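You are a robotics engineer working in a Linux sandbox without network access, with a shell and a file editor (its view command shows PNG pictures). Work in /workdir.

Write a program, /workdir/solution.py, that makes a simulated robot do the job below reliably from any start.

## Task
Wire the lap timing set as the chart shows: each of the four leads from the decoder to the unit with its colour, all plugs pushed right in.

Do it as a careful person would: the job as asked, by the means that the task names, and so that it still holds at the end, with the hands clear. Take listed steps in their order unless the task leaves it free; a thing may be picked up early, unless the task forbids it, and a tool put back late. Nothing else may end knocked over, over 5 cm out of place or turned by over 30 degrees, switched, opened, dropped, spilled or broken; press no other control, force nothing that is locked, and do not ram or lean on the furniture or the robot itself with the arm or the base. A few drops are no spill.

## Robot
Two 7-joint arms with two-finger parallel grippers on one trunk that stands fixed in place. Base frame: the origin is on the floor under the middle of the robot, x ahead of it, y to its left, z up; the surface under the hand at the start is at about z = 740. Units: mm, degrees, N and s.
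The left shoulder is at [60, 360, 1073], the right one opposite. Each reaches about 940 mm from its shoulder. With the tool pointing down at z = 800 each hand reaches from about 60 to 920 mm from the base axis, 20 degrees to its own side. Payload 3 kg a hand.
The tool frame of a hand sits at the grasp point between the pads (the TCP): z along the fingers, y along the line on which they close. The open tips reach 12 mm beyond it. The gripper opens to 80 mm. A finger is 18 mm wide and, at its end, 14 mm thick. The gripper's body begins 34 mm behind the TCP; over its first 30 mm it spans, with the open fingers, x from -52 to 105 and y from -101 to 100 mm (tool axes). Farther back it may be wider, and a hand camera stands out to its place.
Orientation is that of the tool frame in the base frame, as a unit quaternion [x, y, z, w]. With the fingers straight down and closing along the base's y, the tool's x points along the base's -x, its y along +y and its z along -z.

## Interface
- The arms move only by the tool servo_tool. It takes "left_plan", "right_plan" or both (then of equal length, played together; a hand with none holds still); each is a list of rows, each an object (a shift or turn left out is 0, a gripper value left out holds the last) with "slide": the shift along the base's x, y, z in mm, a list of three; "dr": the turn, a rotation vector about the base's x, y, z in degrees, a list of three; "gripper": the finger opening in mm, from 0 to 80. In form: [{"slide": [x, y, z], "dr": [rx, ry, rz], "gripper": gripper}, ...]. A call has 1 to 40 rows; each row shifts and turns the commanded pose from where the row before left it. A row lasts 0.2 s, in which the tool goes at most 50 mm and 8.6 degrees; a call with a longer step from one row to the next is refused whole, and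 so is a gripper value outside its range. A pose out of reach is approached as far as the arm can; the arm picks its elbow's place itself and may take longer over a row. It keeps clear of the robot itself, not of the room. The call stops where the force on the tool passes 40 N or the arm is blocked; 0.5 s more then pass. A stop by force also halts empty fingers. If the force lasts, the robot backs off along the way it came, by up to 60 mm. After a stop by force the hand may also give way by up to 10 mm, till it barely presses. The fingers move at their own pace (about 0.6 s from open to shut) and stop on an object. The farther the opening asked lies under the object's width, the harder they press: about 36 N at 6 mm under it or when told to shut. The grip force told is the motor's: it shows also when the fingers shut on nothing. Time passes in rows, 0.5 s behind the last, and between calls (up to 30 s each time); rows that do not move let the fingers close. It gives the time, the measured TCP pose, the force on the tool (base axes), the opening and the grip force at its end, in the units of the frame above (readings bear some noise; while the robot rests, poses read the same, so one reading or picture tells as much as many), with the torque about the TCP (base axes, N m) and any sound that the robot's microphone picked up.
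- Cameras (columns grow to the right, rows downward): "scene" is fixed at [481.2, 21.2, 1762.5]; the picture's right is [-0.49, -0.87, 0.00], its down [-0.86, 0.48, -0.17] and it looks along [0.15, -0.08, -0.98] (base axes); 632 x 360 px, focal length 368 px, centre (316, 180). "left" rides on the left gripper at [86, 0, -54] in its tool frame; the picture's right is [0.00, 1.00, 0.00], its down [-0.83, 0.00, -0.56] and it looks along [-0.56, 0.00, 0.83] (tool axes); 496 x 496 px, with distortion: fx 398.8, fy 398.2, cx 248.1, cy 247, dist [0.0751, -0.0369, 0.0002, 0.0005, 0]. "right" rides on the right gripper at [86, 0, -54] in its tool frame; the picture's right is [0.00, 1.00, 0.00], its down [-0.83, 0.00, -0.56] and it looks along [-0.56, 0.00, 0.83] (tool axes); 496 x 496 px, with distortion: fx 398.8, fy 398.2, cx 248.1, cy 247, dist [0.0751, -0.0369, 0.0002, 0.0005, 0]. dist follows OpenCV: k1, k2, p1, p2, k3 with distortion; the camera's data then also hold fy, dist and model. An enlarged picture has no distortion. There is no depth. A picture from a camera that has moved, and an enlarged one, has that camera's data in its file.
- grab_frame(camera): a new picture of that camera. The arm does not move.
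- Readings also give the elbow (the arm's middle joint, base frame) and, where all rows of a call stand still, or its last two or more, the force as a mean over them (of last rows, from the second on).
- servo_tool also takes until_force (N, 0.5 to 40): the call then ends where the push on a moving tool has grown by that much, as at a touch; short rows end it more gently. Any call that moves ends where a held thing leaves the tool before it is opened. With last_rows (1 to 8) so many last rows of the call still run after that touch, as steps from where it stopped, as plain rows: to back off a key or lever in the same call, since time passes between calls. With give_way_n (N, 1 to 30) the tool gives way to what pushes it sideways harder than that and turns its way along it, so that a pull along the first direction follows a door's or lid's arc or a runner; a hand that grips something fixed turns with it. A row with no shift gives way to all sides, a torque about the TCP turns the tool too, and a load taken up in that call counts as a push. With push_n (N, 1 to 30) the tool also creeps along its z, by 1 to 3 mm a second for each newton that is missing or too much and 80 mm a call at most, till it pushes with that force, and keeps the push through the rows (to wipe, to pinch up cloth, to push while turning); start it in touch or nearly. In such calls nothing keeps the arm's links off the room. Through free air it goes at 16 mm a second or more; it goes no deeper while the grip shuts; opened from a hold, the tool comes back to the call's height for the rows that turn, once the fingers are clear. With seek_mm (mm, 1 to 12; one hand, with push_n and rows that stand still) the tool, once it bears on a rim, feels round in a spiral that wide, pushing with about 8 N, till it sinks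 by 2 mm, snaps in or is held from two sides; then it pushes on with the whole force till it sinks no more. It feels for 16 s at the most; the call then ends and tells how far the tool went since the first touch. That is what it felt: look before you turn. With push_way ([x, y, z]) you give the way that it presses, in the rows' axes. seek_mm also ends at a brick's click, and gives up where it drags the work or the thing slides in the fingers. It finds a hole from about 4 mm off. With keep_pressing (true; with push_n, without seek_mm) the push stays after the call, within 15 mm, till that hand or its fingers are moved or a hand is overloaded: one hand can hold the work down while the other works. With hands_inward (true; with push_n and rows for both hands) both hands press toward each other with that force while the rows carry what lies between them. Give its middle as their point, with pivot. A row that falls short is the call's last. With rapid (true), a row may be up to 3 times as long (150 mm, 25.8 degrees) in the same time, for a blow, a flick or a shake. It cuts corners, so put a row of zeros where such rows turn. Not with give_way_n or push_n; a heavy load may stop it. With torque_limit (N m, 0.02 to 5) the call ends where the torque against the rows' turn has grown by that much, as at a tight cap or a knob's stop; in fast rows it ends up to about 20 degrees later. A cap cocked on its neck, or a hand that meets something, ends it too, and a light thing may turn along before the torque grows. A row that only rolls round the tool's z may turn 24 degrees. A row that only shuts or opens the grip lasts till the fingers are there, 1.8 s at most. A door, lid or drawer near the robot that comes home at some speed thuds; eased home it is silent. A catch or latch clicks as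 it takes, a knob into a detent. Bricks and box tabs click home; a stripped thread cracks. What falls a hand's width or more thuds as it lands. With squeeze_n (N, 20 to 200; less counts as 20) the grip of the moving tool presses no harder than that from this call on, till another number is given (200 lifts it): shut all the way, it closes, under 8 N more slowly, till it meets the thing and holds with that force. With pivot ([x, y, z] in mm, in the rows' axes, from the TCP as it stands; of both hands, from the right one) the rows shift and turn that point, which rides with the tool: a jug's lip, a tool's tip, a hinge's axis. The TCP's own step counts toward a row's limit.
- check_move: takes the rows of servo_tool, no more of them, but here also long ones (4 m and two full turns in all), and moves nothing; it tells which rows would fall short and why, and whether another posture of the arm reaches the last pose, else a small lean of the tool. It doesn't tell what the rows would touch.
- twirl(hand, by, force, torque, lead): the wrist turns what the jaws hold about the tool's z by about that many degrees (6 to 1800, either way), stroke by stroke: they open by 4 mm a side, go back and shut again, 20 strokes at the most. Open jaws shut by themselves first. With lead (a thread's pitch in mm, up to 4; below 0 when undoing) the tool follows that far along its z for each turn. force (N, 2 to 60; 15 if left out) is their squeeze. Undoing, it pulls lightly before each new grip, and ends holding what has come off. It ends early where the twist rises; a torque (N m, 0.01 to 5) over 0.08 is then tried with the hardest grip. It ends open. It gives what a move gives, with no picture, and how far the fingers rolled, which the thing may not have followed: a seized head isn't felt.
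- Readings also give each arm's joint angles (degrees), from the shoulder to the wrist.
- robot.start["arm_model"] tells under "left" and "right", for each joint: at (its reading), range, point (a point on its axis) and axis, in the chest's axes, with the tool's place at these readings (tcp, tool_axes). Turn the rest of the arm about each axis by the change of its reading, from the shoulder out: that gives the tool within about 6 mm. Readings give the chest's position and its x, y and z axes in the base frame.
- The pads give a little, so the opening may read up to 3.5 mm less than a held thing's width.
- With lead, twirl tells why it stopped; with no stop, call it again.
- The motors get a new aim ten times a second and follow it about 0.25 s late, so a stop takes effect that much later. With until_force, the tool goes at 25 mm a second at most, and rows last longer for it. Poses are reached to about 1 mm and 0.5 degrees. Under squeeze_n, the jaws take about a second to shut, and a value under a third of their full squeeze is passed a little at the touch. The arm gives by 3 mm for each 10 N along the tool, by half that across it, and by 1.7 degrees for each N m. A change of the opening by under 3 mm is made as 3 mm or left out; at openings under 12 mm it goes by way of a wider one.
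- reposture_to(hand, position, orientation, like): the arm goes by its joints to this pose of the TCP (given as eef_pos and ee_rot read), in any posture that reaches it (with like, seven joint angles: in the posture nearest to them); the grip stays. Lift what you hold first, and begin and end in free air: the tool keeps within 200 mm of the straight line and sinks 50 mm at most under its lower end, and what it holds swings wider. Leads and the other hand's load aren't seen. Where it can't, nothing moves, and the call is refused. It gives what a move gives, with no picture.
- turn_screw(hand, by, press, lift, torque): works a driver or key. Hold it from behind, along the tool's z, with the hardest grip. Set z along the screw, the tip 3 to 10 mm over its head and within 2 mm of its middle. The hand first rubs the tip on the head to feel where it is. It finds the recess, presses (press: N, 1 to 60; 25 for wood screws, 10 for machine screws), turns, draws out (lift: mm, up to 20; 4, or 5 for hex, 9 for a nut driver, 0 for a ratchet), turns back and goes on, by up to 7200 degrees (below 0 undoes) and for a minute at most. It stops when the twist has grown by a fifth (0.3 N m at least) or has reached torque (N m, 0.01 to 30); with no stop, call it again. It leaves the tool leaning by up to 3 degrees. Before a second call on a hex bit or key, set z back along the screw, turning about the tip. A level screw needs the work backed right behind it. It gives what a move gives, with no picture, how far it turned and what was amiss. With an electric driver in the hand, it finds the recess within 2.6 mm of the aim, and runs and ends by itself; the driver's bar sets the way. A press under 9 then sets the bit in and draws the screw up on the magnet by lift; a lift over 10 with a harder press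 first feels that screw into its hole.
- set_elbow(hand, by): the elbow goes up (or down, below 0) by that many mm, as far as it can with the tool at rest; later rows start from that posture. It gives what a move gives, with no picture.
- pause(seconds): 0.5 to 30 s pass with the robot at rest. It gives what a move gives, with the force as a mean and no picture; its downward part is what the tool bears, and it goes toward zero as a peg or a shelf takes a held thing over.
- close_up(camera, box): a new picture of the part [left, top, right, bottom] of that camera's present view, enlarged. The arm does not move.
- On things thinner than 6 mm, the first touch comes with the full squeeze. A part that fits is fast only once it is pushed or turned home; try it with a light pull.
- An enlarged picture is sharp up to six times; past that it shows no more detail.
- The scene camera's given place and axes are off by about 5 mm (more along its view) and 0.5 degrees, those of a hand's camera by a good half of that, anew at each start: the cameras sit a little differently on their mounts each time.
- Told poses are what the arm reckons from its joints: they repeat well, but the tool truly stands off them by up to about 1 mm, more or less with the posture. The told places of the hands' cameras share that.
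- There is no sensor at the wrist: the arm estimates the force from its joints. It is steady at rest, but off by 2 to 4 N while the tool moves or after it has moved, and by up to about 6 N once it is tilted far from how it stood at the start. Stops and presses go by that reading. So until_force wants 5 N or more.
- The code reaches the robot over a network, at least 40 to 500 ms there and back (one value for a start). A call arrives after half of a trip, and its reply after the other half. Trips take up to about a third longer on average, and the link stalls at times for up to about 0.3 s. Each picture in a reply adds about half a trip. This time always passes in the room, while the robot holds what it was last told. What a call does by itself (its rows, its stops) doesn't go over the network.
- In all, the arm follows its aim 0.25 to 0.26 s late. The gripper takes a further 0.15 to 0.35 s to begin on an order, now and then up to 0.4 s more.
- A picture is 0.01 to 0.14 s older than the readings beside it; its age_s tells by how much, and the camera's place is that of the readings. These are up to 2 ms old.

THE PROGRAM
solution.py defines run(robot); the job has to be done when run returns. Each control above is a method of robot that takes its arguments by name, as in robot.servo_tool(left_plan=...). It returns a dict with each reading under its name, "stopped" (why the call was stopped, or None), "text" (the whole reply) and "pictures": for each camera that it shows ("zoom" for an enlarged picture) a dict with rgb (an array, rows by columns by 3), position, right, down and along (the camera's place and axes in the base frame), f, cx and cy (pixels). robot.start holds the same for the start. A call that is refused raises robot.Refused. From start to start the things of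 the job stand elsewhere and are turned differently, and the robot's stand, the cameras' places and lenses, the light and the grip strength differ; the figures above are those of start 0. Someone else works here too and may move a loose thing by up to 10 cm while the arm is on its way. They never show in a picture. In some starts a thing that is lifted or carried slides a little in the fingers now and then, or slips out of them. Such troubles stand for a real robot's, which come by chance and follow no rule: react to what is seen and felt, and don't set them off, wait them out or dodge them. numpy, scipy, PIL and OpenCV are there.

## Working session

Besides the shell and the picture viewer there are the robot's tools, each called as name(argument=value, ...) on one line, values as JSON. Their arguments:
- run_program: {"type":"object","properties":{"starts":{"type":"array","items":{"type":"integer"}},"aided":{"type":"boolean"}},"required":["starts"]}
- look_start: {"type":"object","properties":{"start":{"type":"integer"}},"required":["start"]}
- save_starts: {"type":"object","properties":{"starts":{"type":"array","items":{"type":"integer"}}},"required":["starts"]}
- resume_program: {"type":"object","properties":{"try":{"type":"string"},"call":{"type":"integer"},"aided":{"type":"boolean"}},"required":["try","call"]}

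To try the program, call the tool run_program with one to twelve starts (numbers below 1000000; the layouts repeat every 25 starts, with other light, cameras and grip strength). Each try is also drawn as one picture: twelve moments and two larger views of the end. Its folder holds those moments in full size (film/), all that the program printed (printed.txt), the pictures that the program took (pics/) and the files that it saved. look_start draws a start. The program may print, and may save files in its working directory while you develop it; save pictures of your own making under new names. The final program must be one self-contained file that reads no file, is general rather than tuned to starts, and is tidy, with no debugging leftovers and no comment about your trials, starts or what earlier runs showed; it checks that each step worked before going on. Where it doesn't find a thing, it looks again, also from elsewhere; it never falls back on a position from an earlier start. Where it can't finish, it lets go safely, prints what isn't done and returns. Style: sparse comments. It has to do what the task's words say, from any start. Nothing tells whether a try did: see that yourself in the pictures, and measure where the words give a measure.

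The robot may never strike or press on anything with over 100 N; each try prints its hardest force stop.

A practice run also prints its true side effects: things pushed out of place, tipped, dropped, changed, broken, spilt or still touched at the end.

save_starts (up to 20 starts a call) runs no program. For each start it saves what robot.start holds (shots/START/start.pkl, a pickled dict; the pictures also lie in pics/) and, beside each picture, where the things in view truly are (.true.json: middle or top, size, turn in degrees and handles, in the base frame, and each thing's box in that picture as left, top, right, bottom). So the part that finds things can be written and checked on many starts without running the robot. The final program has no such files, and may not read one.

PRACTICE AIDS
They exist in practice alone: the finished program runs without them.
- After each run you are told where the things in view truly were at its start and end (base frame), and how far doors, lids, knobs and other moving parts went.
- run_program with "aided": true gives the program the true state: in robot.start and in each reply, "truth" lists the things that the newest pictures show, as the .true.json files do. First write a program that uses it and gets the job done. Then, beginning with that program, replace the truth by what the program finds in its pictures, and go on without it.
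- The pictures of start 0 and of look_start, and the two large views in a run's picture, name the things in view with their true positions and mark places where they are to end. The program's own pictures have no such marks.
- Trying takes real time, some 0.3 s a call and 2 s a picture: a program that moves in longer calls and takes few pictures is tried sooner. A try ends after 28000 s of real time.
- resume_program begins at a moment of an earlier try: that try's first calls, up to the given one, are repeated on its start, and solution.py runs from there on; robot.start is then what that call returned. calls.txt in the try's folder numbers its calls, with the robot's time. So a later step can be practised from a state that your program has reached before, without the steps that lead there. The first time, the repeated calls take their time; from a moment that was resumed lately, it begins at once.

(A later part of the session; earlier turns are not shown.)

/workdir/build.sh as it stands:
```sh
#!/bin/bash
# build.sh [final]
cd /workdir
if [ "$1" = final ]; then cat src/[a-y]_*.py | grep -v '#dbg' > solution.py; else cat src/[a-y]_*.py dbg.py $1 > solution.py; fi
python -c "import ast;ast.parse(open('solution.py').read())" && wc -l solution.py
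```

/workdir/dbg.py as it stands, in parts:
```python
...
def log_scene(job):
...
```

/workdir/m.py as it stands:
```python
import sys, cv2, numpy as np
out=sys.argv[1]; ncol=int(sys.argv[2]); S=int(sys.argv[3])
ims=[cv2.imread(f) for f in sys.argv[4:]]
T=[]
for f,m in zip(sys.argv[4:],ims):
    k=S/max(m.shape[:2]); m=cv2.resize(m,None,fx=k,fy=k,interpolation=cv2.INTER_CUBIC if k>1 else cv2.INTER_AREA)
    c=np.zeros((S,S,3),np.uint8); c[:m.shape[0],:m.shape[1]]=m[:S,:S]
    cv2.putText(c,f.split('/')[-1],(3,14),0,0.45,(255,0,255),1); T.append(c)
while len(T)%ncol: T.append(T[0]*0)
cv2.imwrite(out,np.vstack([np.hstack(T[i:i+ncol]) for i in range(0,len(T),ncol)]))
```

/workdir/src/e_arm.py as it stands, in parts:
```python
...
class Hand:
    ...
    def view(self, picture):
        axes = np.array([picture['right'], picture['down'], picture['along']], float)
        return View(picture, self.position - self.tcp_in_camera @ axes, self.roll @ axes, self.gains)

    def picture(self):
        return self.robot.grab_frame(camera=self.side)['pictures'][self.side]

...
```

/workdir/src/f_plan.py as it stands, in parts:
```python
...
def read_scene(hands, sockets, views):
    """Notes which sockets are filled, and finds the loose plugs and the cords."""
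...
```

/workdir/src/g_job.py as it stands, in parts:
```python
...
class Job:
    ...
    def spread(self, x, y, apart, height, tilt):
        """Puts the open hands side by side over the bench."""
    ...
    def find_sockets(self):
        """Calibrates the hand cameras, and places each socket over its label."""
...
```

```bash
cd /workdir && grep -E '==|!!|scene|next|depth|out of reach' runs/011_start0/log.txt | sed -E 's/np.float64//g; s/hand=<[^>]*>[^>]*>//; s/([0-9]\.[0-9])[0-9]+/\1/g' | cut -c1-260 | head -70; python m.py v/maps0.png 6 300 runs/011_start0/map*.png
```

```text
scene 0 r -- [(674, -40, -24, 0.0), (644, -103, -24, 0.0)] len 372 under  | y -- [(587, 249, 2, 0.0), (590, 179, 2, 0.0)] len 376 under  | g -- [(697, -263, 13, 0.0), (714, -331, 12, 0.0)] len 372 under  | b -- [(699, 151, -23, 0.0), (671, 87, -24, 0.0)] len 3
next yellow [('blue', True)]
== tow Tow(colour='blue', , point=array([511.4, 195.7, 743. ]), yaw=(57.2), axis=(-23.7), end=array([328.5, -86.6, 743. ]), end_axis=np.int64(-15), leg=(184.0))
!! MISHAP the blue cord was missed
scene 1 r -- [(675, -40, -24, 0.0), (644, -103, -24, 0.0)] len 372 under  | y -- [(588, 249, 2, 0.0), (595, 180, 4, 0.1)] len 376 under  | g -- [(697, -263, 13, 0.0), (714, -331, 12, 0.0)] len 372 under  | b -- [(688, 156, -22, 0.0), (660, 94, -28, 0.0)] len 3
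next yellow [('blue', True)]
== tow Tow(colour='blue', , point=array([499.4, 202.8, 743. ]), yaw=(59.5), axis=(-23.9), end=array([328.5, -26.6, 743. ]), end_axis=np.int64(-30), leg=(184.0))
scene 2 r -- [(675, -41, -24, 0.0), (644, -104, -24, 0.0)] len 380 under b | y -- [(582, 233, 31, 0.0), (552, 46, -14, 0.0)] len 372 under  | g -- [(697, -264, 13, 0.0), (714, -332, 12, 0.0)] len 372 under  | b -- [(527, 19, 1, 0.0), (465, -7, 50, 0.0)] len 37
next red [('blue', True)]
== tow Tow(colour='blue', , point=array([328.2, -18.5, 743. ]), yaw=(56.3), axis=(5.6), end=array([312.5, -26.6, 743. ]), end_axis=np.int64(-30), leg=(184.0))
scene 3 r -- [(675, -40, -23, 0.0), (645, -104, -24, 0.0)] len 372 under b | y -- [(583, 233, 31, 0.0), (553, 46, -14, 0.0)] len 372 under  | g -- [(697, -264, 13, 0.0), (714, -332, 12, 0.0)] len 372 under  | b -- [(516, -8, 12, 0.0), (461, -53, 24, 0.0)] len 
next yellow []
== seat Plug(colour='yellow', middle=array([553. ,  45.7, 746.5]), yaw=(-14.8), roll=0.0, misfit=(0.0)) yellow socket of the decoder [766.4  52.5 780. ] left
depth 11.7 home True
scene 4 r -- [(675, -41, -23, 0.0), (645, -104, -24, 0.0)] len 372 under b | y -H [(587, 232, 67, 0.0)] len 388 under  | g -- [(698, -264, 13, 0.0), (714, -332, 12, 0.0)] len 376 under  | b -- [(516, -8, 12, 0.0), (461, -53, 24, 0.0)] len 372 under 
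next yellow []
== seat Plug(colour='yellow', middle=array([587. , 232.3, 746.5]), yaw=(67.6), roll=0.0, misfit=(0.0)) yellow socket of the unit [766.1 148.2 780. ] left
depth 11.6 home True
scene 5 r -- [(675, -41, -23, 0.0), (645, -104, -24, 0.0)] len 376 under b | y HH [] len 400 under  | g -- [(698, -264, 13, 0.0), (714, -332, 12, 0.0)] len 376 under  | b -- [(516, -9, 12, 0.0), (461, -54, 24, 0.0)] len 372 under 
next red [('blue', True)]
== tow Tow(colour='blue', , point=array([313.6, -25. , 743. ]), yaw=(44.0), axis=(-5.2), end=array([312.5, -26.6, 743. ]), end_axis=np.int64(-30), leg=(184.0))
scene 6 r -- [(674, -41, -23, 0.0), (644, -104, -24, 0.0)] len 372 under b | y HH [] len 400 under  | g -- [(697, -264, 13, 0.0), (714, -332, 12, 0.0)] len 376 under  | b -- [(519, -24, 9, 0.0), (456, -69, 20, 0.0)] len 372 under 
next red [('blue', True)]
== seat Plug(colour='red', middle=array([674.1, -40.7, 746.5]), yaw=(-23.8), roll=0.0, misfit=(0.0)) red socket of the unit [765.8 248.6 780. ] left
depth 8.6 home True
scene 7 r H- [(632, -71, -68, 0.0)] len 384 under b | y HH [] len 400 under r | g -- [(697, -264, 13, 0.0), (714, -332, 12, 0.0)] len 376 under  | b -- [(597, 72, -8, 0.0), (481, -78, -41, 0.0)] len 372 under 
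next red [('blue', True)]
== seat Plug(colour='red', middle=array([631.5, -70.5, 746.5]), yaw=(-68.4), roll=0.0, misfit=(0.0)) red socket of the decoder [766.5  13.5 780. ] left
depth 8.7 home True
scene 8 r HH [] len 400 under b | y HH [] len 400 under  | g -- [(697, -264, 13, 0.0), (714, -332, 12, 0.0)] len 372 under  | b -- [(639, 66, -2, 0.1), (483, -77, -56, 0.0)] len 372 under 
next blue []
== seat Plug(colour='blue', middle=array([483.4, -77.1, 746.5]), yaw=(-56.7), roll=0.0, misfit=(0.0)) blue socket of the unit [ 767.  -170.9  780. ] right
depth 10.0 home True
scene 9 r HH [] len 400 under b | y HH [] len 400 under  | g -- [(697, -263, 13, 0.0), (714, -332, 12, 0.0)] len 372 under  | b -H [(639, 66, 5, 0.1)] len 376 under 
next blue []
== seat Plug(colour='blue', middle=array([639. ,  66.1, 746.5]), yaw=(5.9), roll=0.0, misfit=(0.1)) blue socket of the decoder [766.7 -65.6 780. ] right
!! MISHAP something is in the way of the blue plug
scene 10 r HH [] len 392 under b | y HH [] len 400 under  | g -- [(697, -264, 13, 0.0), (714, -332, 12, 0.0)] len 376 under  | b -H [(638, 61, -147, 0.1)] len 424 under y
next blue []
== nudge Plug(colour='blue', middle=array([638.4,  61.5, 746.5]), yaw=(-147.9), roll=0.0, misfit=(0.1)) [598.4  21.5 746.5] left 0.0
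scene 11 r HH [] len 392 under b | y HH [] len 400 under  | g -- [(697, -264, 13, 0.0), (714, -332, 12, 0.0)] len 372 under  | b -H [(640, 60, 56, 0.1)] len 380 under 
next blue []
== seat Plug(colour='blue', middle=array([639.7,  59.6, 746.5]), yaw=(56.0), roll=0.0, misfit=(0.1)) blue socket of the decoder [766.7 -65.6 780. ] right
depth 6.9 home False
!! MISHAP the plug did not enter the blue socket of the decoder
scene 12 r HH [] len 400 under  | y HH [] len 400 under r | g -- [(697, -265, 13, 0.0), (714, -333, 12, 0.0)] len 372 under  | b -H [(687, -66, 17, 0.0)] len 388 under 
next blue []
== seat Plug(colour='blue', middle=array([687. , -66. , 746.5]), yaw=(17.8), roll=0.0, misfit=(0.0)) blue socket of the decoder [766.7 -65.6 780. ] right
depth 9.9 home True
scene 13 r HH [] len 396 under  | y HH [] len 400 under r | g -- [(697, -264, 13, 0.0), (714, -332, 12, 0.0)] len 372 under  | b HH [] len 400 under 
next green [('green', False)]
== tow Tow(colour='green', , point=array([ 521.3, -344.2,  743. ]), yaw=(114.7), axis=(14.2), end=array([ 424.5, -251.6,  743. ]), end_axis=np.int64(0), leg=(184.0))
scene 14 r HH [] len 400 under  | y HH [] len 400 under r | g -- [(606, -240, -18, 0.0), (606, -320, -9, 0.0)] len 372 under  | b HH [] len 400 under 
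next green []
== seat Plug(colour='green', middle=array([ 605.7, -320. ,  746.5]), yaw=(-9.1), roll=0.0, misfit=(0.0)) green socket of the unit [ 767.2 -276.4  780. ] right
depth 6.1 home True
scene 15 r HH [] len 400 under  | y HH [] len 400 under  | g -H [(629, -210, 45, 0.0)] len 380 under  | b HH [] len 400 under 
next green []
== seat Plug(colour='green', middle=array([ 629.2, -210. ,  746.5]), yaw=(45.3), roll=0.0, misfit=(0.0)) green socket of the decoder [766.6 -27.  780. ] right
depth 6.0 home True
scene 16 r HH [] len 400 under  | y HH [] len 400 under r | g HH [] len 400 under  | b HH [] len 400 under g
```

View /workdir/runs/011_start3/film.png

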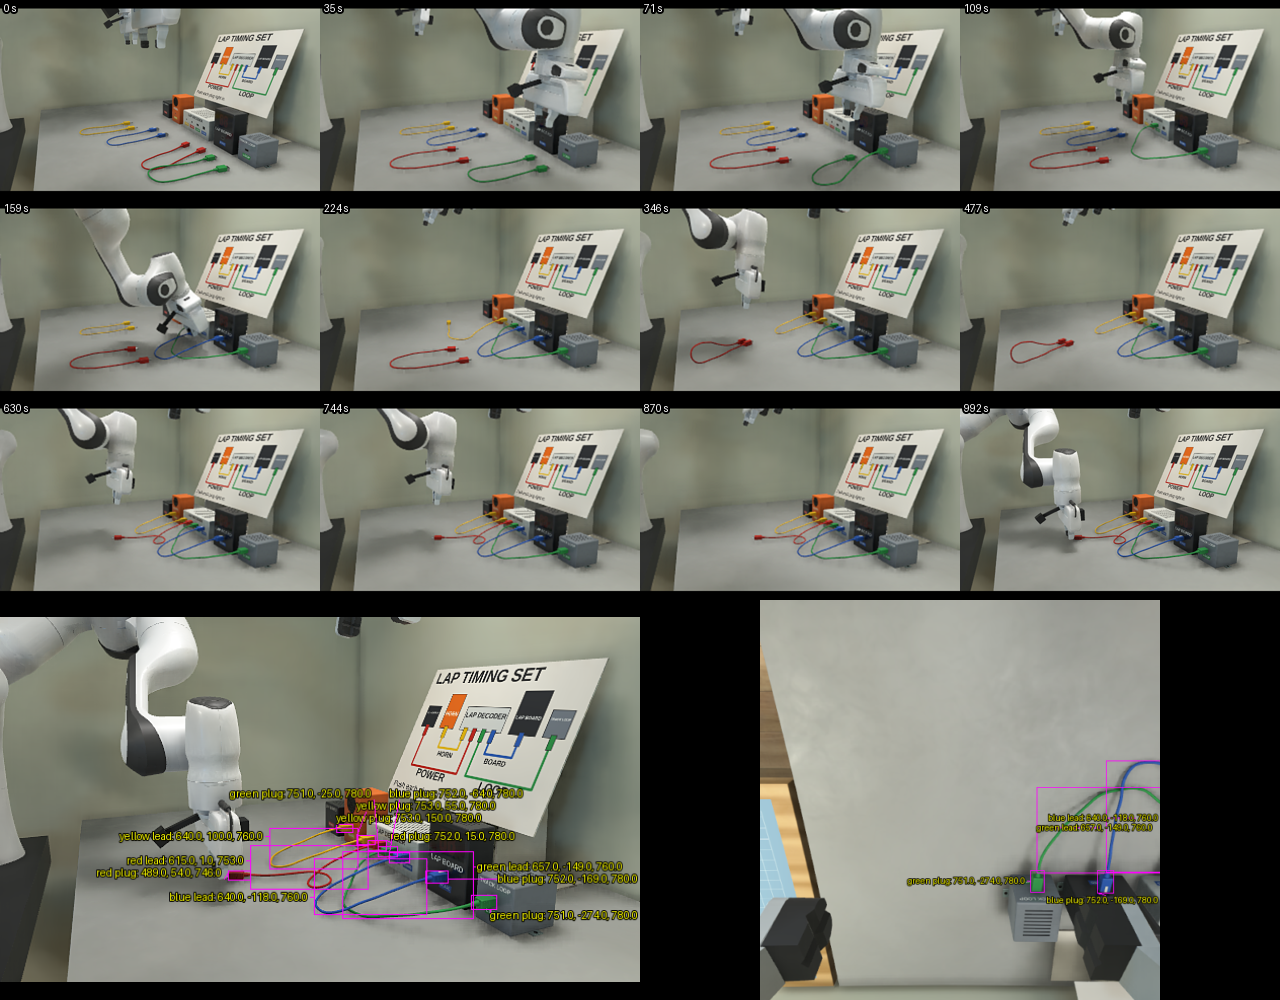

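View /workdir/v/maps0.png

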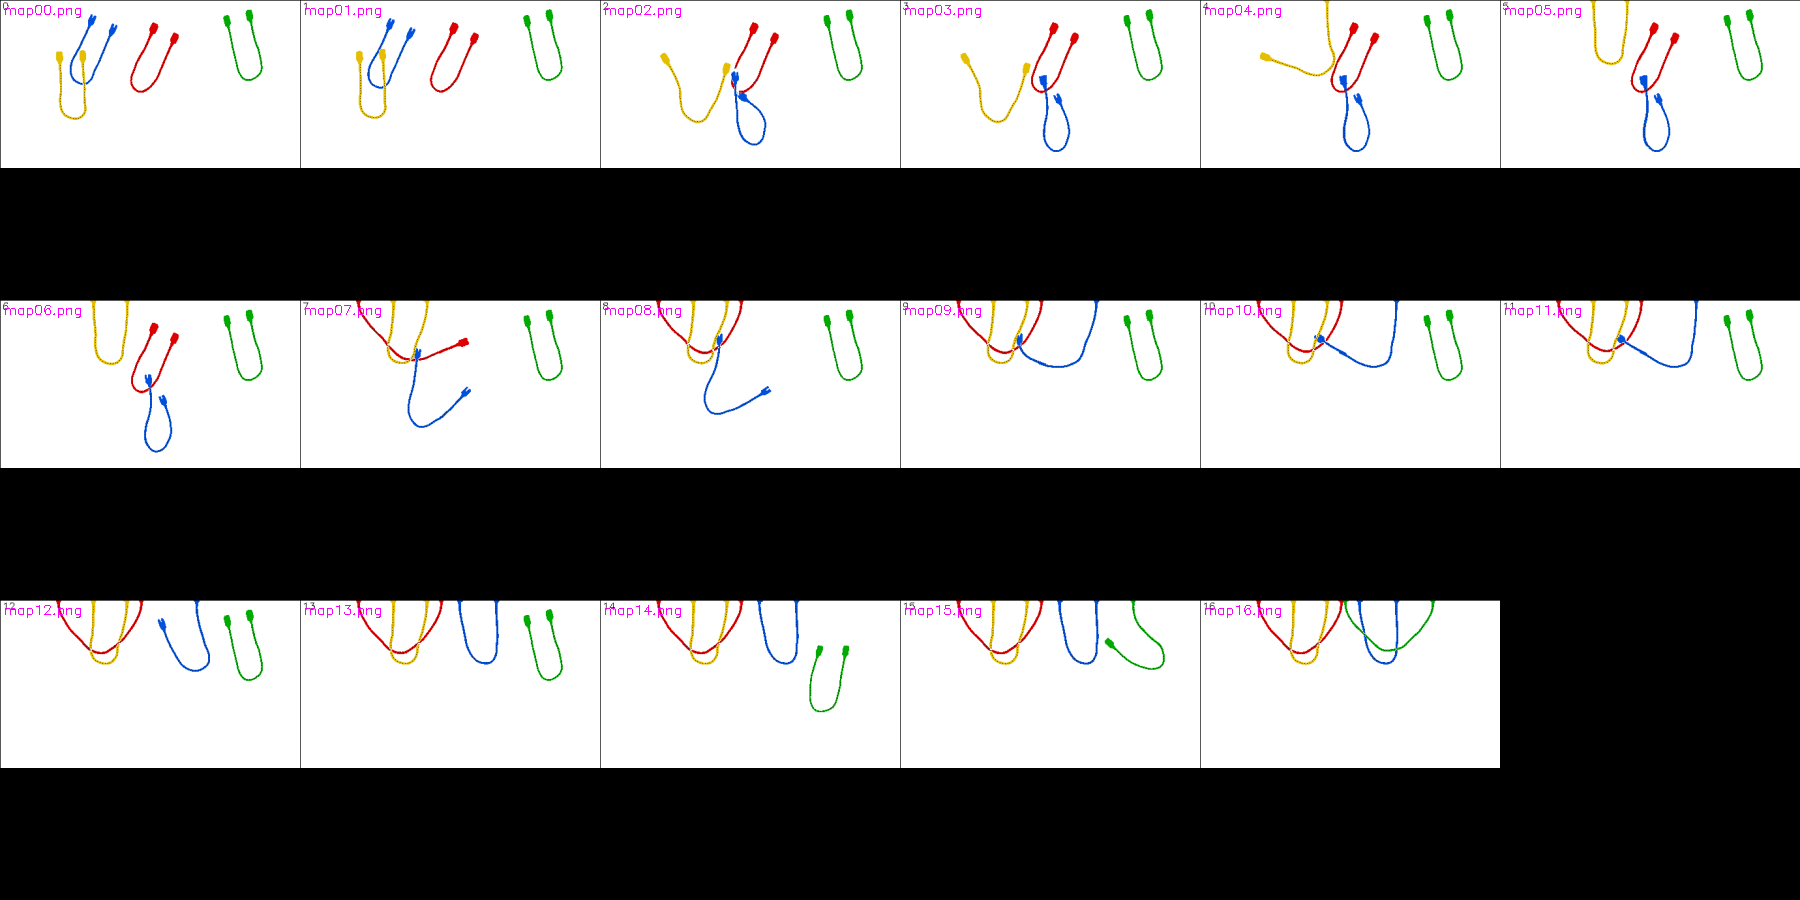

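```bash
cd /workdir && cat plot25.py truth.py m.py | head -120; ls v | head -80
```

```text
from truth import things
import numpy as np, cv2
COL={'red':(0,0,220),'yellow':(0,190,230),'green':(0,170,0),'blue':(220,80,0)}
OFF={'red':(20,255),'yellow':(60,155),'green':(-270,-20),'blue':(-165,-60)}
ims=[]
s=0.4
for i in range(25):
    T=things(i)
    yc=([t['centre'][1]+5 for t in T if t['name']=='wiring chart']+[{2:0}.get(i,0)])[0]
    im=np.full((int(480*s),int(950*s),3),255,np.uint8)
    f=lambda x,y:(int((475-(y-yc))*s),int((800-x)*s))
    cv2.line(im,f(764,yc-330),f(764,yc+310),(0,0,0),1)
    cv2.line(im,f(335,yc-470),f(335,yc+470),(180,180,180),1)
    for c,(a,b) in OFF.items():
        depth=150 if b-a<150 else 105
        P=[f(764,yc+a)]+[f(728-depth*np.sin(t)**0.6,yc+(a+b)/2-(b-a)/2*np.cos(t)) for t in np.linspace(0,np.pi-1e-6,20)]+[f(764,yc+b)]
        cv2.polylines(im,[np.array(P)],False,tuple(int(0.35*v+0.65*255) for v in COL[c]),1,cv2.LINE_AA)
    for c in COL:
        P=[t for t in T if t['name']==c+' plug']
        pts=[]
        for t in P:
            a=np.radians(t['yaw']+90); d=np.array([np.cos(a),np.sin(a)]); m=np.array(t['centre'][:2])
            cv2.line(im,f(*(m+22*d)),f(*(m-16*d)),COL[c],5,cv2.LINE_AA)
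            pts+= [m,m-190*d]
        if len(P)==2:
            cv2.polylines(im,[np.array([f(*p) for p in (pts[0],pts[1],(pts[1]+pts[3])/2-25*d,pts[3],pts[2])])],False,COL[c],1,cv2.LINE_AA)
    cv2.putText(im,f'{i} yc={yc:.0f}',(3,14),0,0.45,(0,0,0),1)
    cv2.rectangle(im,(0,0),im.shape[1::-1],(0,0,0),1)
    ims.append(im)
while len(ims)%4: ims.append(ims[0]*0+255)
cv2.imwrite('v/a.png',np.vstack([np.hstack(ims[i:i+4]) for i in range(0,len(ims),4)]))
import json, pickle, numpy as np
def things(i):
    out={}
    for c in ('scene','left','right'):
        for t in json.load(open(f'shots/{i}/pics/000_{c}.true.json'))['things']:
            out[(t['name'],tuple(t['centre']))]=t
    return list(out.values())
if __name__=='__main__':
  for i in range(25):
    T=things(i)
    d=pickle.load(open(f'shots/{i}/start.pkl','rb'))
    s=f'{i:2d} '
    for col in ('yellow','blue','red','green'):
        s+=col[0].upper()+' '+' '.join('(%d,%d,%d|%d,%d)'%(*t['centre'],t['yaw']+90,t['tilt']) for t in T if t['name']==col+' plug')+' '
    print(s)
    print('     ',[(t['name'],t['centre'],t.get('yaw')) for t in T if 'plug' not in t['name'] and 'lead' not in t['name']], d['left_eef_pos'],d['right_eef_pos'],d['chest position'],d['pictures']['scene']['position'], d['pictures']['left']['f'])
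import sys, cv2, numpy as np
out=sys.argv[1]; ncol=int(sys.argv[2]); S=int(sys.argv[3])
ims=[cv2.imread(f) for f in sys.argv[4:]]
T=[]
for f,m in zip(sys.argv[4:],ims):
    k=S/max(m.shape[:2]); m=cv2.resize(m,None,fx=k,fy=k,interpolation=cv2.INTER_CUBIC if k>1 else cv2.INTER_AREA)
    c=np.zeros((S,S,3),np.uint8); c[:m.shape[0],:m.shape[1]]=m[:S,:S]
    cv2.putText(c,f.split('/')[-1],(3,14),0,0.45,(255,0,255),1); T.append(c)
while len(T)%ncol: T.append(T[0]*0)
cv2.imwrite(out,np.vstack([np.hstack(T[i:i+ncol]) for i in range(0,len(T),ncol)]))
a.png
b.png
maps0.png
scenes0.png
scenes1.png
scenes2.png
```

```bash
cd /workdir && python plot25.py
```

```text
(no output)
```

View /workdir/v/a.png

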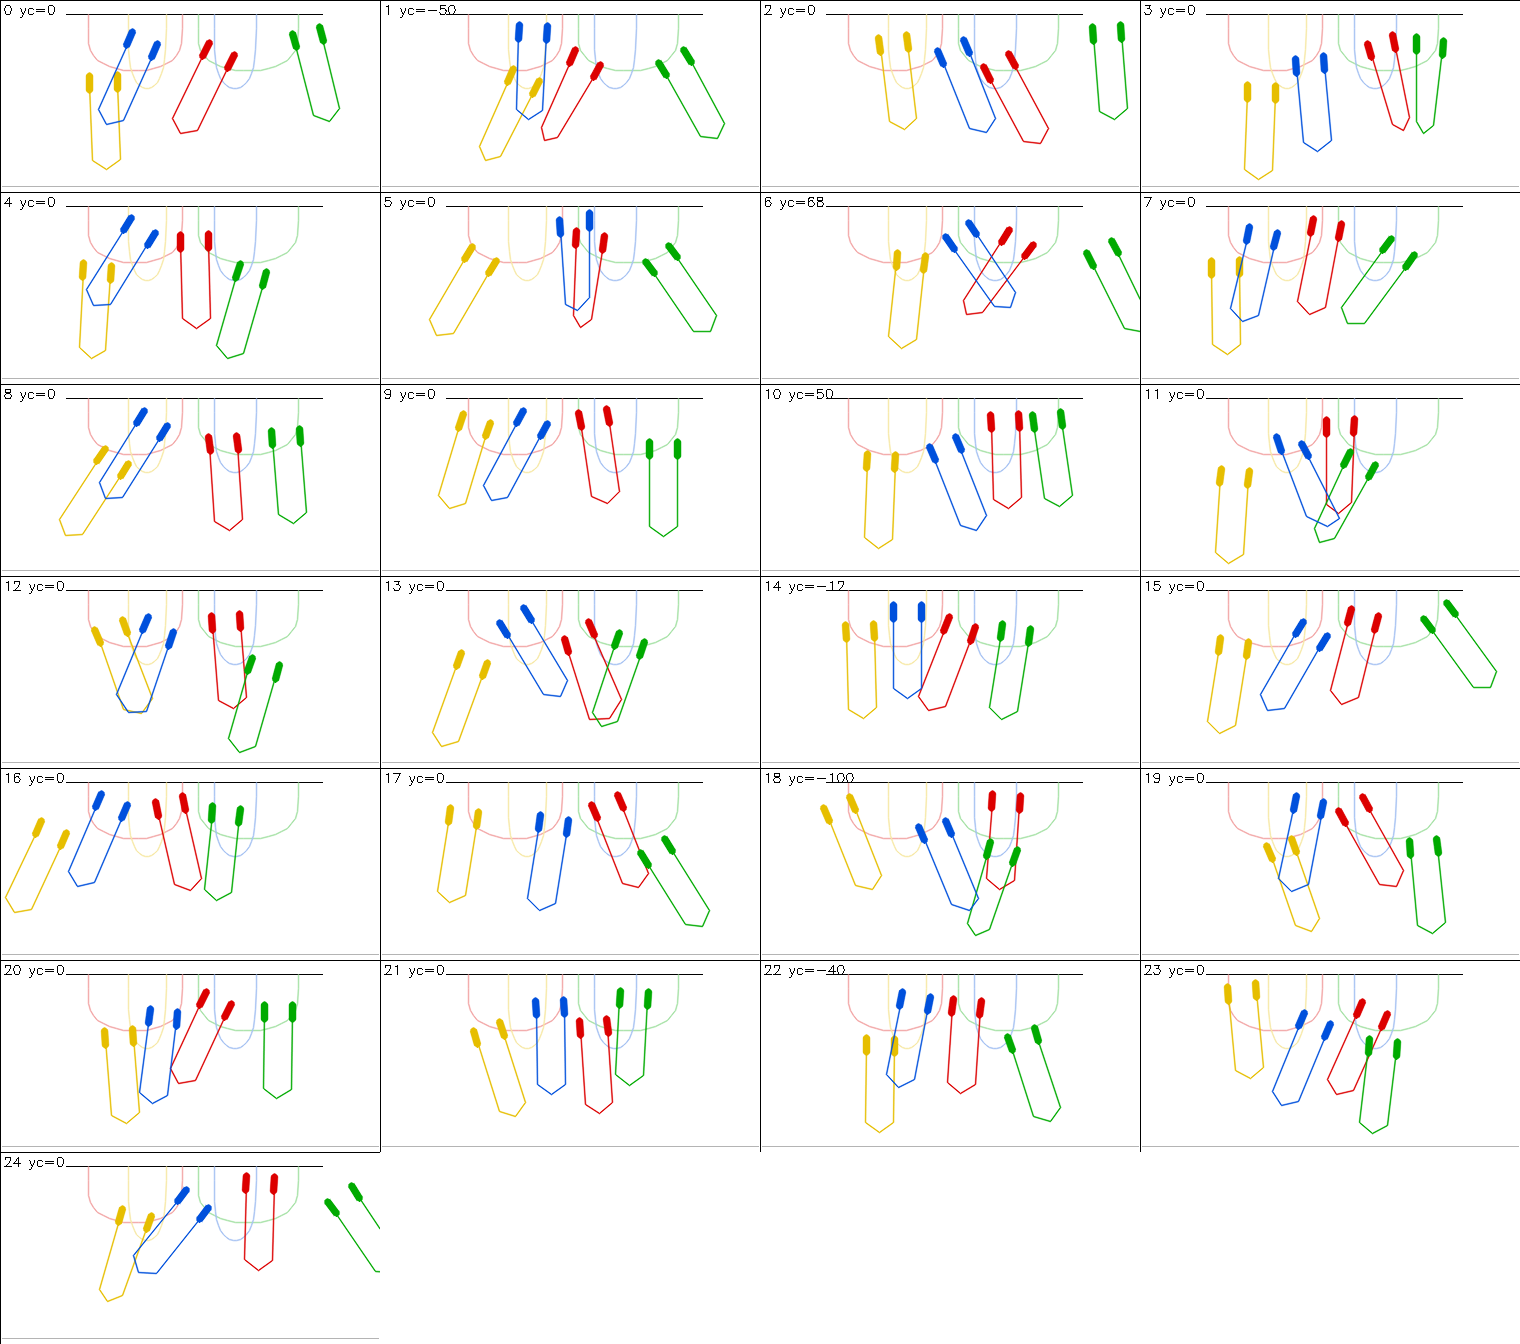

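```bash
cd /workdir && grep -E 'scene [0-2] ' runs/011_start0/log.txt | cut -c200-; cat > exp3.py <<'EOF'

import pickle
def run(robot):
    job = Job(robot)
    job.find_sockets()
    job.spread(500, job.centre[1], 190, 410, -22)
    pics = [h.picture() for h in job.hands]
    views = [h.view(p) for h, p in zip(job.hands, pics)]
    job.scene = read_scene(job.hands, job.sockets, views)
    log_scene(job)
    pickle.dump(dict(start={k: v for k, v in robot.start.items() if k != 'pictures'},
                     sockets=[(s.colour, s.point, s.yaw, s.on_decoder) for s in job.sockets],
                     views=[(p, v.position, v.axes, h.gains) for p, v, h in zip(pics, views, job.hands)]), open('survey.pkl', 'wb'))
EOF
./build.sh exp3.py
```

```text
372 under  | b -- [(699, 151, -23, 0.04), (671, 87, -24, 0.04)] len 372 under y
72 under  | b -- [(688, 156, -22, 0.04), (660, 94, -28, 0.04)] len 372 under y
en 372 under  | b -- [(527, 19, 1, 0.05), (465, -7, 50, 0.06)] len 372 under 
1196 solution.py
```

run_program(starts=[0,1,2,3,4,5,6,7,8,9,10,11])

```text
start 0: the program ran to its end; ended at 5 s after 6 calls; force stops 0; side effects: none; picture: runs/012_start0/film.png
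truly, at the start (base frame, mm): red lead middle [557.0, -21.0, 743.0]; red plug middle [674.0, -39.0, 746.0], turned -116.0 degrees; red plug middle [644.0, -102.0, 746.0], turned -116.0 degrees; yellow lead middle [475.0, 211.0, 744.0]; yellow plug middle [589.0, 251.0, 746.0], turned -88.0 degrees; yellow plug middle [592.0, 181.0, 747.0], turned -88.0 degrees; blue lead middle [581.0, 167.0, 743.0]; blue plug middle [700.0, 152.0, 746.0], turned -114.0 degrees; blue plug middle [672.0, 89.0, 746.0], turned -114.0 degrees; green lead middle [595.0, -323.0, 743.0]; green plug middle [696.0, -262.0, 746.0], turned -76.0 degrees; green plug middle [713.0, -329.0, 746.0], turned -76.0 degrees; wiring chart middle [950.0, -5.0, 926.0], turned -90.0 degrees
truly, at the end (base frame, mm): red lead middle [557.0, -21.0, 743.0]; red plug middle [674.0, -39.0, 746.0], turned -116.0 degrees; red plug middle [644.0, -102.0, 746.0], turned -116.0 degrees; yellow lead middle [475.0, 211.0, 744.0]; yellow plug middle [589.0, 251.0, 746.0], turned -88.0 degrees; yellow plug middle [592.0, 181.0, 747.0], turned -88.0 degrees; blue lead middle [581.0, 167.0, 743.0]; blue plug middle [700.0, 152.0, 746.0], turned -114.0 degrees; blue plug middle [672.0, 89.0, 746.0], turned -114.0 degrees; green lead middle [595.0, -323.0, 743.0]; green plug middle [696.0, -262.0, 746.0], turned -76.0 degrees; green plug middle [713.0, -329.0, 746.0], turned -76.0 degrees

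start 1: the program ran to its end; ended at 4 s after 6 calls; force stops 0; side effects: none; picture: runs/012_start1/film.png
truly, at the start (base frame, mm): red lead middle [539.0, -29.0, 743.0]; red plug middle [656.0, -56.0, 746.0], turned -114.0 degrees; red plug middle [620.0, -116.0, 746.0], turned -121.0 degrees; yellow lead middle [488.0, 116.0, 743.0]; yellow plug middle [608.0, 100.0, 746.0], turned -114.0 degrees; yellow plug middle [579.0, 37.0, 747.0], turned -117.0 degrees; blue lead middle [600.0, 49.0, 743.0]; blue plug middle [717.0, 78.0, 746.0], turned -92.0 degrees; blue plug middle [714.0, 8.0, 746.0], turned -93.0 degrees; green lead middle [542.0, -368.0, 743.0]; green plug middle [625.0, -283.0, 746.0], turned -61.0 degrees; green plug middle [658.0, -345.0, 746.0], turned -61.0 degrees; wiring chart middle [950.0, -55.0, 926.0], turned -90.0 degrees
truly, at the end (base frame, mm): red lead middle [539.0, -29.0, 743.0]; red plug middle [656.0, -56.0, 746.0], turned -114.0 degrees; red plug middle [620.0, -116.0, 746.0], turned -121.0 degrees; yellow lead middle [488.0, 116.0, 743.0]; yellow plug middle [608.0, 100.0, 746.0], turned -114.0 degrees; yellow plug middle [579.0, 37.0, 747.0], turned -117.0 degrees; blue lead middle [600.0, 49.0, 743.0]; blue plug middle [717.0, 78.0, 746.0], turned -92.0 degrees; blue plug middle [714.0, 8.0, 746.0], turned -93.0 degrees; green lead middle [542.0, -368.0, 743.0]; green plug middle [625.0, -283.0, 746.0], turned -61.0 degrees; green plug middle [658.0, -345.0, 746.0], turned -61.0 degrees

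start 2: the program ran to its end; ended at 6 s after 6 calls; force stops 0; side effects: none; picture: runs/012_start2/film.png
truly, at the start (base frame, mm): red lead middle [530.0, -178.0, 743.0]; red plug middle [614.0, -94.0, 746.0], turned -62.0 degrees; red plug middle [647.0, -156.0, 746.0], turned -62.0 degrees; yellow lead middle [574.0, 126.0, 743.0]; yellow plug middle [684.0, 175.0, 746.0], turned -83.0 degrees; yellow plug middle [693.0, 106.0, 746.0], turned -83.0 degrees; blue lead middle [561.0, -55.0, 743.0]; blue plug middle [654.0, 22.0, 746.0], turned -68.0 degrees; blue plug middle [681.0, -43.0, 746.0], turned -68.0 degrees; green lead middle [602.0, -403.0, 743.0]; green plug middle [711.0, -358.0, 746.0], turned -85.0 degrees; green plug middle [718.0, -428.0, 746.0], turned -85.0 degrees
truly, at the end (base frame, mm): red lead middle [530.0, -178.0, 743.0]; red plug middle [614.0, -94.0, 746.0], turned -62.0 degrees; red plug middle [647.0, -156.0, 746.0], turned -62.0 degrees; yellow lead middle [574.0, 126.0, 743.0]; yellow plug middle [684.0, 175.0, 746.0], turned -83.0 degrees; yellow plug middle [693.0, 106.0, 746.0], turned -83.0 degrees; blue lead middle [561.0, -55.0, 743.0]; blue plug middle [654.0, 22.0, 746.0], turned -68.0 degrees; blue plug middle [681.0, -43.0, 746.0], turned -68.0 degrees; green lead middle [602.0, -403.0, 743.0]; green plug middle [711.0, -358.0, 746.0], turned -85.0 degrees; green plug middle [718.0, -428.0, 746.0], turned -85.0 degrees

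start 3: the program ran to its end; ended at 7 s after 6 calls; force stops 0; side effects: none; picture: runs/012_start3/film.png
truly, at the start (base frame, mm): red lead middle [573.0, -162.0, 743.0]; red plug middle [671.0, -100.0, 746.0], turned -73.0 degrees; red plug middle [693.0, -160.0, 746.0], turned -78.0 degrees; yellow lead middle [450.0, 176.0, 743.0]; yellow plug middle [567.0, 206.0, 746.0], turned -92.0 degrees; yellow plug middle [564.0, 136.0, 746.0], turned -92.0 degrees; blue lead middle [521.0, 39.0, 743.0]; blue plug middle [633.0, 84.0, 746.0], turned -85.0 degrees; blue plug middle [639.0, 14.0, 746.0], turned -85.0 degrees; green lead middle [569.0, -242.0, 744.0]; green plug middle [687.0, -215.0, 746.0], turned -90.0 degrees; green plug middle [676.0, -282.0, 746.0], turned -97.0 degrees
truly, at the end (base frame, mm): red lead middle [573.0, -162.0, 743.0]; red plug middle [671.0, -100.0, 746.0], turned -73.0 degrees; red plug middle [693.0, -160.0, 746.0], turned -78.0 degrees; yellow lead middle [450.0, 176.0, 743.0]; yellow plug middle [567.0, 206.0, 746.0], turned -92.0 degrees; yellow plug middle [564.0, 136.0, 746.0], turned -92.0 degrees; blue lead middle [521.0, 39.0, 743.0]; blue plug middle [633.0, 84.0, 746.0], turned -85.0 degrees; blue plug middle [639.0, 14.0, 746.0], turned -85.0 degrees; green lead middle [569.0, -242.0, 744.0]; green plug middle [687.0, -215.0, 746.0], turned -90.0 degrees; green plug middle [676.0, -282.0, 746.0], turned -97.0 degrees

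start 4: the program ran to its end; ended at 6 s after 6 calls; force stops 0; side effects: none; picture: runs/012_start4/film.png
truly, at the start (base frame, mm): red lead middle [560.0, -13.0, 743.0]; red plug middle [673.0, 23.0, 746.0], turned -89.0 degrees; red plug middle [674.0, -47.0, 746.0], turned -89.0 degrees; yellow lead middle [483.0, 241.0, 743.0]; yellow plug middle [602.0, 267.0, 746.0], turned -93.0 degrees; yellow plug middle [594.0, 198.0, 747.0], turned -94.0 degrees; blue lead middle [601.0, 188.0, 743.0]; blue plug middle [718.0, 157.0, 746.0], turned -122.0 degrees; blue plug middle [681.0, 98.0, 746.0], turned -122.0 degrees; green lead middle [481.0, -120.0, 743.0]; green plug middle [599.0, -119.0, 746.0], turned -106.0 degrees; green plug middle [580.0, -186.0, 746.0], turned -106.0 degrees
truly, at the end (base frame, mm): red lead middle [560.0, -13.0, 743.0]; red plug middle [673.0, 23.0, 746.0], turned -89.0 degrees; red plug middle [674.0, -47.0, 746.0], turned -89.0 degrees; yellow lead middle [483.0, 241.0, 743.0]; yellow plug middle [602.0, 267.0, 746.0], turned -93.0 degrees; yellow plug middle [594.0, 198.0, 747.0], turned -94.0 degrees; blue lead middle [601.0, 188.0, 743.0]; blue plug middle [718.0, 157.0, 746.0], turned -122.0 degrees; blue plug middle [681.0, 98.0, 746.0], turned -122.0 degrees; green lead middle [481.0, -120.0, 743.0]; green plug middle [599.0, -119.0, 746.0], turned -106.0 degrees; green plug middle [580.0, -186.0, 746.0], turned -106.0 degrees

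start 5: the program ran to its end; ended at 5 s after 6 calls; force stops 0; side effects: none; picture: runs/012_start5/film.png
truly, at the start (base frame, mm): red lead middle [563.0, -31.0, 743.0]; red plug middle [682.0, -15.0, 746.0], turned -92.0 degrees; red plug middle [669.0, -83.0, 746.0], turned -99.0 degrees; yellow lead middle [528.0, 284.0, 743.0]; yellow plug middle [645.0, 256.0, 746.0], turned -120.0 degrees; yellow plug middle [610.0, 196.0, 746.0], turned -120.0 degrees; blue lead middle [603.0, -23.0, 744.0]; blue plug middle [709.0, 24.0, 746.0], turned -86.0 degrees; blue plug middle [726.0, -48.0, 746.0], turned -90.0 degrees; green lead middle [536.0, -295.0, 743.0]; green plug middle [609.0, -202.0, 746.0], turned -56.0 degrees; green plug middle [649.0, -259.0, 746.0], turned -56.0 degrees
truly, at the end (base frame, mm): red lead middle [563.0, -31.0, 743.0]; red plug middle [682.0, -15.0, 746.0], turned -92.0 degrees; red plug middle [669.0, -83.0, 746.0], turned -99.0 degrees; yellow lead middle [528.0, 284.0, 743.0]; yellow plug middle [645.0, 256.0, 746.0], turned -120.0 degrees; yellow plug middle [610.0, 196.0, 746.0], turned -120.0 degrees; blue lead middle [603.0, -23.0, 744.0]; blue plug middle [709.0, 24.0, 746.0], turned -86.0 degrees; blue plug middle [726.0, -48.0, 746.0], turned -90.0 degrees; green lead middle [536.0, -295.0, 743.0]; green plug middle [609.0, -202.0, 746.0], turned -56.0 degrees; green plug middle [649.0, -259.0, 746.0], turned -56.0 degrees

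start 6: the program ran to its end; ended at 6 s after 6 calls; force stops 0; side effects: none; picture: runs/012_start6/film.png
truly, at the start (base frame, mm): red lead middle [575.0, -34.0, 744.0]; red plug middle [688.0, -69.0, 747.0], turned -123.0 degrees; red plug middle [651.0, -127.0, 747.0], turned -127.0 degrees; yellow lead middle [509.0, 179.0, 743.0]; yellow plug middle [627.0, 201.0, 746.0], turned -96.0 degrees; yellow plug middle [620.0, 132.0, 746.0], turned -96.0 degrees; blue lead middle [592.0, -25.0, 744.0]; blue plug middle [670.0, 66.0, 746.0], turned -55.0 degrees; blue plug middle [706.0, 10.0, 746.0], turned -56.0 degrees; green lead middle [543.0, -365.0, 743.0]; green plug middle [629.0, -284.0, 746.0], turned -64.0 degrees; green plug middle [660.0, -346.0, 746.0], turned -64.0 degrees; wiring chart middle [955.0, 63.0, 926.0], turned -91.0 degrees
truly, at the end (base frame, mm): red lead middle [575.0, -34.0, 744.0]; red plug middle [688.0, -69.0, 747.0], turned -123.0 degrees; red plug middle [651.0, -127.0, 747.0], turned -127.0 degrees; yellow lead middle [509.0, 179.0, 743.0]; yellow plug middle [627.0, 201.0, 746.0], turned -96.0 degrees; yellow plug middle [620.0, 132.0, 746.0], turned -96.0 degrees; blue lead middle [592.0, -25.0, 744.0]; blue plug middle [670.0, 66.0, 746.0], turned -55.0 degrees; blue plug middle [706.0, 10.0, 746.0], turned -56.0 degrees; green lead middle [543.0, -365.0, 743.0]; green plug middle [629.0, -284.0, 746.0], turned -64.0 degrees; green plug middle [660.0, -346.0, 746.0], turned -64.0 degrees

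start 7: the program ran to its end; ended at 6 s after 6 calls; force stops 0; side effects: none; picture: runs/012_start7/film.png
truly, at the start (base frame, mm): red lead middle [594.0, 32.0, 743.0]; red plug middle [712.0, 45.0, 746.0], turned -101.0 degrees; red plug middle [699.0, -24.0, 746.0], turned -101.0 degrees; yellow lead middle [493.0, 259.0, 743.0]; yellow plug middle [608.0, 296.0, 746.0], turned -89.0 degrees; yellow plug middle [609.0, 226.0, 746.0], turned -89.0 degrees; blue lead middle [571.0, 184.0, 743.0]; blue plug middle [693.0, 205.0, 746.0], turned -103.0 degrees; blue plug middle [677.0, 137.0, 746.0], turned -103.0 degrees; green lead middle [554.0, -104.0, 743.0]; green plug middle [666.0, -141.0, 746.0], turned -126.0 degrees; green plug middle [625.0, -198.0, 746.0], turned -126.0 degrees
truly, at the end (base frame, mm): red lead middle [594.0, 32.0, 743.0]; red plug middle [712.0, 45.0, 746.0], turned -101.0 degrees; red plug middle [699.0, -24.0, 746.0], turned -101.0 degrees; yellow lead middle [493.0, 259.0, 743.0]; yellow plug middle [608.0, 296.0, 746.0], turned -89.0 degrees; yellow plug middle [609.0, 226.0, 746.0], turned -89.0 degrees; blue lead middle [571.0, 184.0, 743.0]; blue plug middle [693.0, 205.0, 746.0], turned -103.0 degrees; blue plug middle [677.0, 137.0, 746.0], turned -103.0 degrees; green lead middle [554.0, -104.0, 743.0]; green plug middle [666.0, -141.0, 746.0], turned -126.0 degrees; green plug middle [625.0, -198.0, 746.0], turned -126.0 degrees

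start 8: the program ran to its end; ended at 4 s after 6 calls; force stops 0; side effects: none; picture: runs/012_start8/film.png
truly, at the start (base frame, mm): red lead middle [535.0, -91.0, 743.0]; red plug middle [646.0, -49.0, 746.0], turned -86.0 degrees; red plug middle [650.0, -119.0, 746.0], turned -86.0 degrees; yellow lead middle [504.0, 258.0, 743.0]; yellow plug middle [620.0, 224.0, 746.0], turned -123.0 degrees; yellow plug middle [582.0, 166.0, 747.0], turned -123.0 degrees; blue lead middle [599.0, 157.0, 743.0]; blue plug middle [715.0, 126.0, 746.0], turned -122.0 degrees; blue plug middle [678.0, 67.0, 746.0], turned -122.0 degrees; green lead middle [553.0, -250.0, 743.0]; green plug middle [662.0, -205.0, 746.0], turned -85.0 degrees; green plug middle [668.0, -275.0, 746.0], turned -85.0 degrees
truly, at the end (base frame, mm): red lead middle [535.0, -91.0, 743.0]; red plug middle [646.0, -49.0, 746.0], turned -86.0 degrees; red plug middle [650.0, -119.0, 746.0], turned -86.0 degrees; yellow lead middle [504.0, 258.0, 743.0]; yellow plug middle [620.0, 224.0, 746.0], turned -123.0 degrees; yellow plug middle [582.0, 166.0, 747.0], turned -123.0 degrees; blue lead middle [599.0, 157.0, 743.0]; blue plug middle [715.0, 126.0, 746.0], turned -122.0 degrees; blue plug middle [678.0, 67.0, 746.0], turned -122.0 degrees; green lead middle [553.0, -250.0, 743.0]; green plug middle [662.0, -205.0, 746.0], turned -85.0 degrees; green plug middle [668.0, -275.0, 746.0], turned -85.0 degrees

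start 9: the program ran to its end; ended at 5 s after 6 calls; force stops 0; side effects: none; picture: runs/012_start9/film.png
truly, at the start (base frame, mm): red lead middle [600.0, -78.0, 743.0]; red plug middle [707.0, -25.0, 746.0], turned -81.0 degrees; red plug middle [718.0, -95.0, 746.0], turned -81.0 degrees; yellow lead middle [583.0, 273.0, 743.0]; yellow plug middle [704.0, 273.0, 746.0], turned -107.0 degrees; yellow plug middle [683.0, 206.0, 746.0], turned -107.0 degrees; blue lead middle [597.0, 150.0, 743.0]; blue plug middle [715.0, 127.0, 746.0], turned -118.0 degrees; blue plug middle [683.0, 66.0, 746.0], turned -118.0 degrees; green lead middle [521.0, -234.0, 743.0]; green plug middle [634.0, -199.0, 746.0], turned -90.0 degrees; green plug middle [635.0, -269.0, 746.0], turned -90.0 degrees; wiring chart middle [950.0, -5.0, 926.0], turned -90.0 degrees
truly, at the end (base frame, mm): red lead middle [600.0, -78.0, 743.0]; red plug middle [707.0, -25.0, 746.0], turned -81.0 degrees; red plug middle [718.0, -95.0, 746.0], turned -81.0 degrees; yellow lead middle [583.0, 273.0, 743.0]; yellow plug middle [704.0, 273.0, 746.0], turned -107.0 degrees; yellow plug middle [683.0, 206.0, 746.0], turned -107.0 degrees; blue lead middle [597.0, 150.0, 743.0]; blue plug middle [715.0, 127.0, 746.0], turned -118.0 degrees; blue plug middle [683.0, 66.0, 746.0], turned -118.0 degrees; green lead middle [521.0, -234.0, 743.0]; green plug middle [634.0, -199.0, 746.0], turned -90.0 degrees; green plug middle [635.0, -269.0, 746.0], turned -90.0 degrees

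start 10: the program ran to its end; ended at 6 s after 6 calls; force stops 0; side effects: none; picture: runs/012_start10/film.png
truly, at the start (base frame, mm): red lead middle [590.0, -92.0, 743.0]; red plug middle [702.0, -53.0, 746.0], turned -88.0 degrees; red plug middle [705.0, -123.0, 746.0], turned -88.0 degrees; yellow lead middle [488.0, 226.0, 743.0]; yellow plug middle [605.0, 257.0, 746.0], turned -92.0 degrees; yellow plug middle [602.0, 187.0, 746.0], turned -92.0 degrees; blue lead middle [528.0, 19.0, 743.0]; blue plug middle [623.0, 93.0, 746.0], turned -69.0 degrees; blue plug middle [648.0, 28.0, 746.0], turned -69.0 degrees; green lead middle [593.0, -209.0, 743.0]; green plug middle [701.0, -159.0, 746.0], turned -82.0 degrees; green plug middle [710.0, -229.0, 746.0], turned -82.0 degrees; wiring chart middle [950.0, 45.0, 926.0], turned -90.0 degrees
truly, at the end (base frame, mm): red lead middle [590.0, -92.0, 743.0]; red plug middle [702.0, -53.0, 746.0], turned -88.0 degrees; red plug middle [705.0, -123.0, 746.0], turned -88.0 degrees; yellow lead middle [488.0, 226.0, 743.0]; yellow plug middle [605.0, 257.0, 746.0], turned -92.0 degrees; yellow plug middle [602.0, 187.0, 746.0], turned -92.0 degrees; blue lead middle [528.0, 19.0, 743.0]; blue plug middle [623.0, 93.0, 746.0], turned -69.0 degrees; blue plug middle [648.0, 28.0, 746.0], turned -69.0 degrees; green lead middle [593.0, -209.0, 743.0]; green plug middle [701.0, -159.0, 746.0], turned -82.0 degrees; green plug middle [710.0, -229.0, 746.0], turned -82.0 degrees

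start 11: the program ran to its end; ended at 4 s after 6 calls; force stops 0; side effects: none; picture: runs/012_start11/film.png
truly, at the start (base frame, mm): red lead middle [578.0, -24.0, 743.0]; red plug middle [689.0, 9.0, 746.0], turned -90.0 degrees; red plug middle [693.0, -60.0, 746.0], turned -92.0 degrees; yellow lead middle [450.0, 247.0, 743.0]; yellow plug middle [568.0, 274.0, 746.0], turned -94.0 degrees; yellow plug middle [563.0, 204.0, 746.0], turned -94.0 degrees; blue lead middle [531.0, 59.0, 745.0]; blue plug middle [647.0, 127.0, 746.0], turned -69.0 degrees; blue plug middle [632.0, 62.0, 746.0], turned -63.0 degrees; green lead middle [496.0, -20.0, 744.0]; green plug middle [612.0, -41.0, 746.0], turned -115.0 degrees; green plug middle [580.0, -104.0, 746.0], turned -119.0 degrees
truly, at the end (base frame, mm): red lead middle [578.0, -24.0, 743.0]; red plug middle [689.0, 9.0, 746.0], turned -90.0 degrees; red plug middle [693.0, -60.0, 746.0], turned -92.0 degrees; yellow lead middle [450.0, 247.0, 743.0]; yellow plug middle [568.0, 274.0, 746.0], turned -94.0 degrees; yellow plug middle [563.0, 204.0, 746.0], turned -94.0 degrees; blue lead middle [531.0, 59.0, 745.0]; blue plug middle [647.0, 127.0, 746.0], turned -69.0 degrees; blue plug middle [632.0, 62.0, 746.0], turned -63.0 degrees; green lead middle [496.0, -20.0, 744.0]; green plug middle [612.0, -41.0, 746.0], turned -115.0 degrees; green plug middle [580.0, -104.0, 746.0], turned -119.0 degrees
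```

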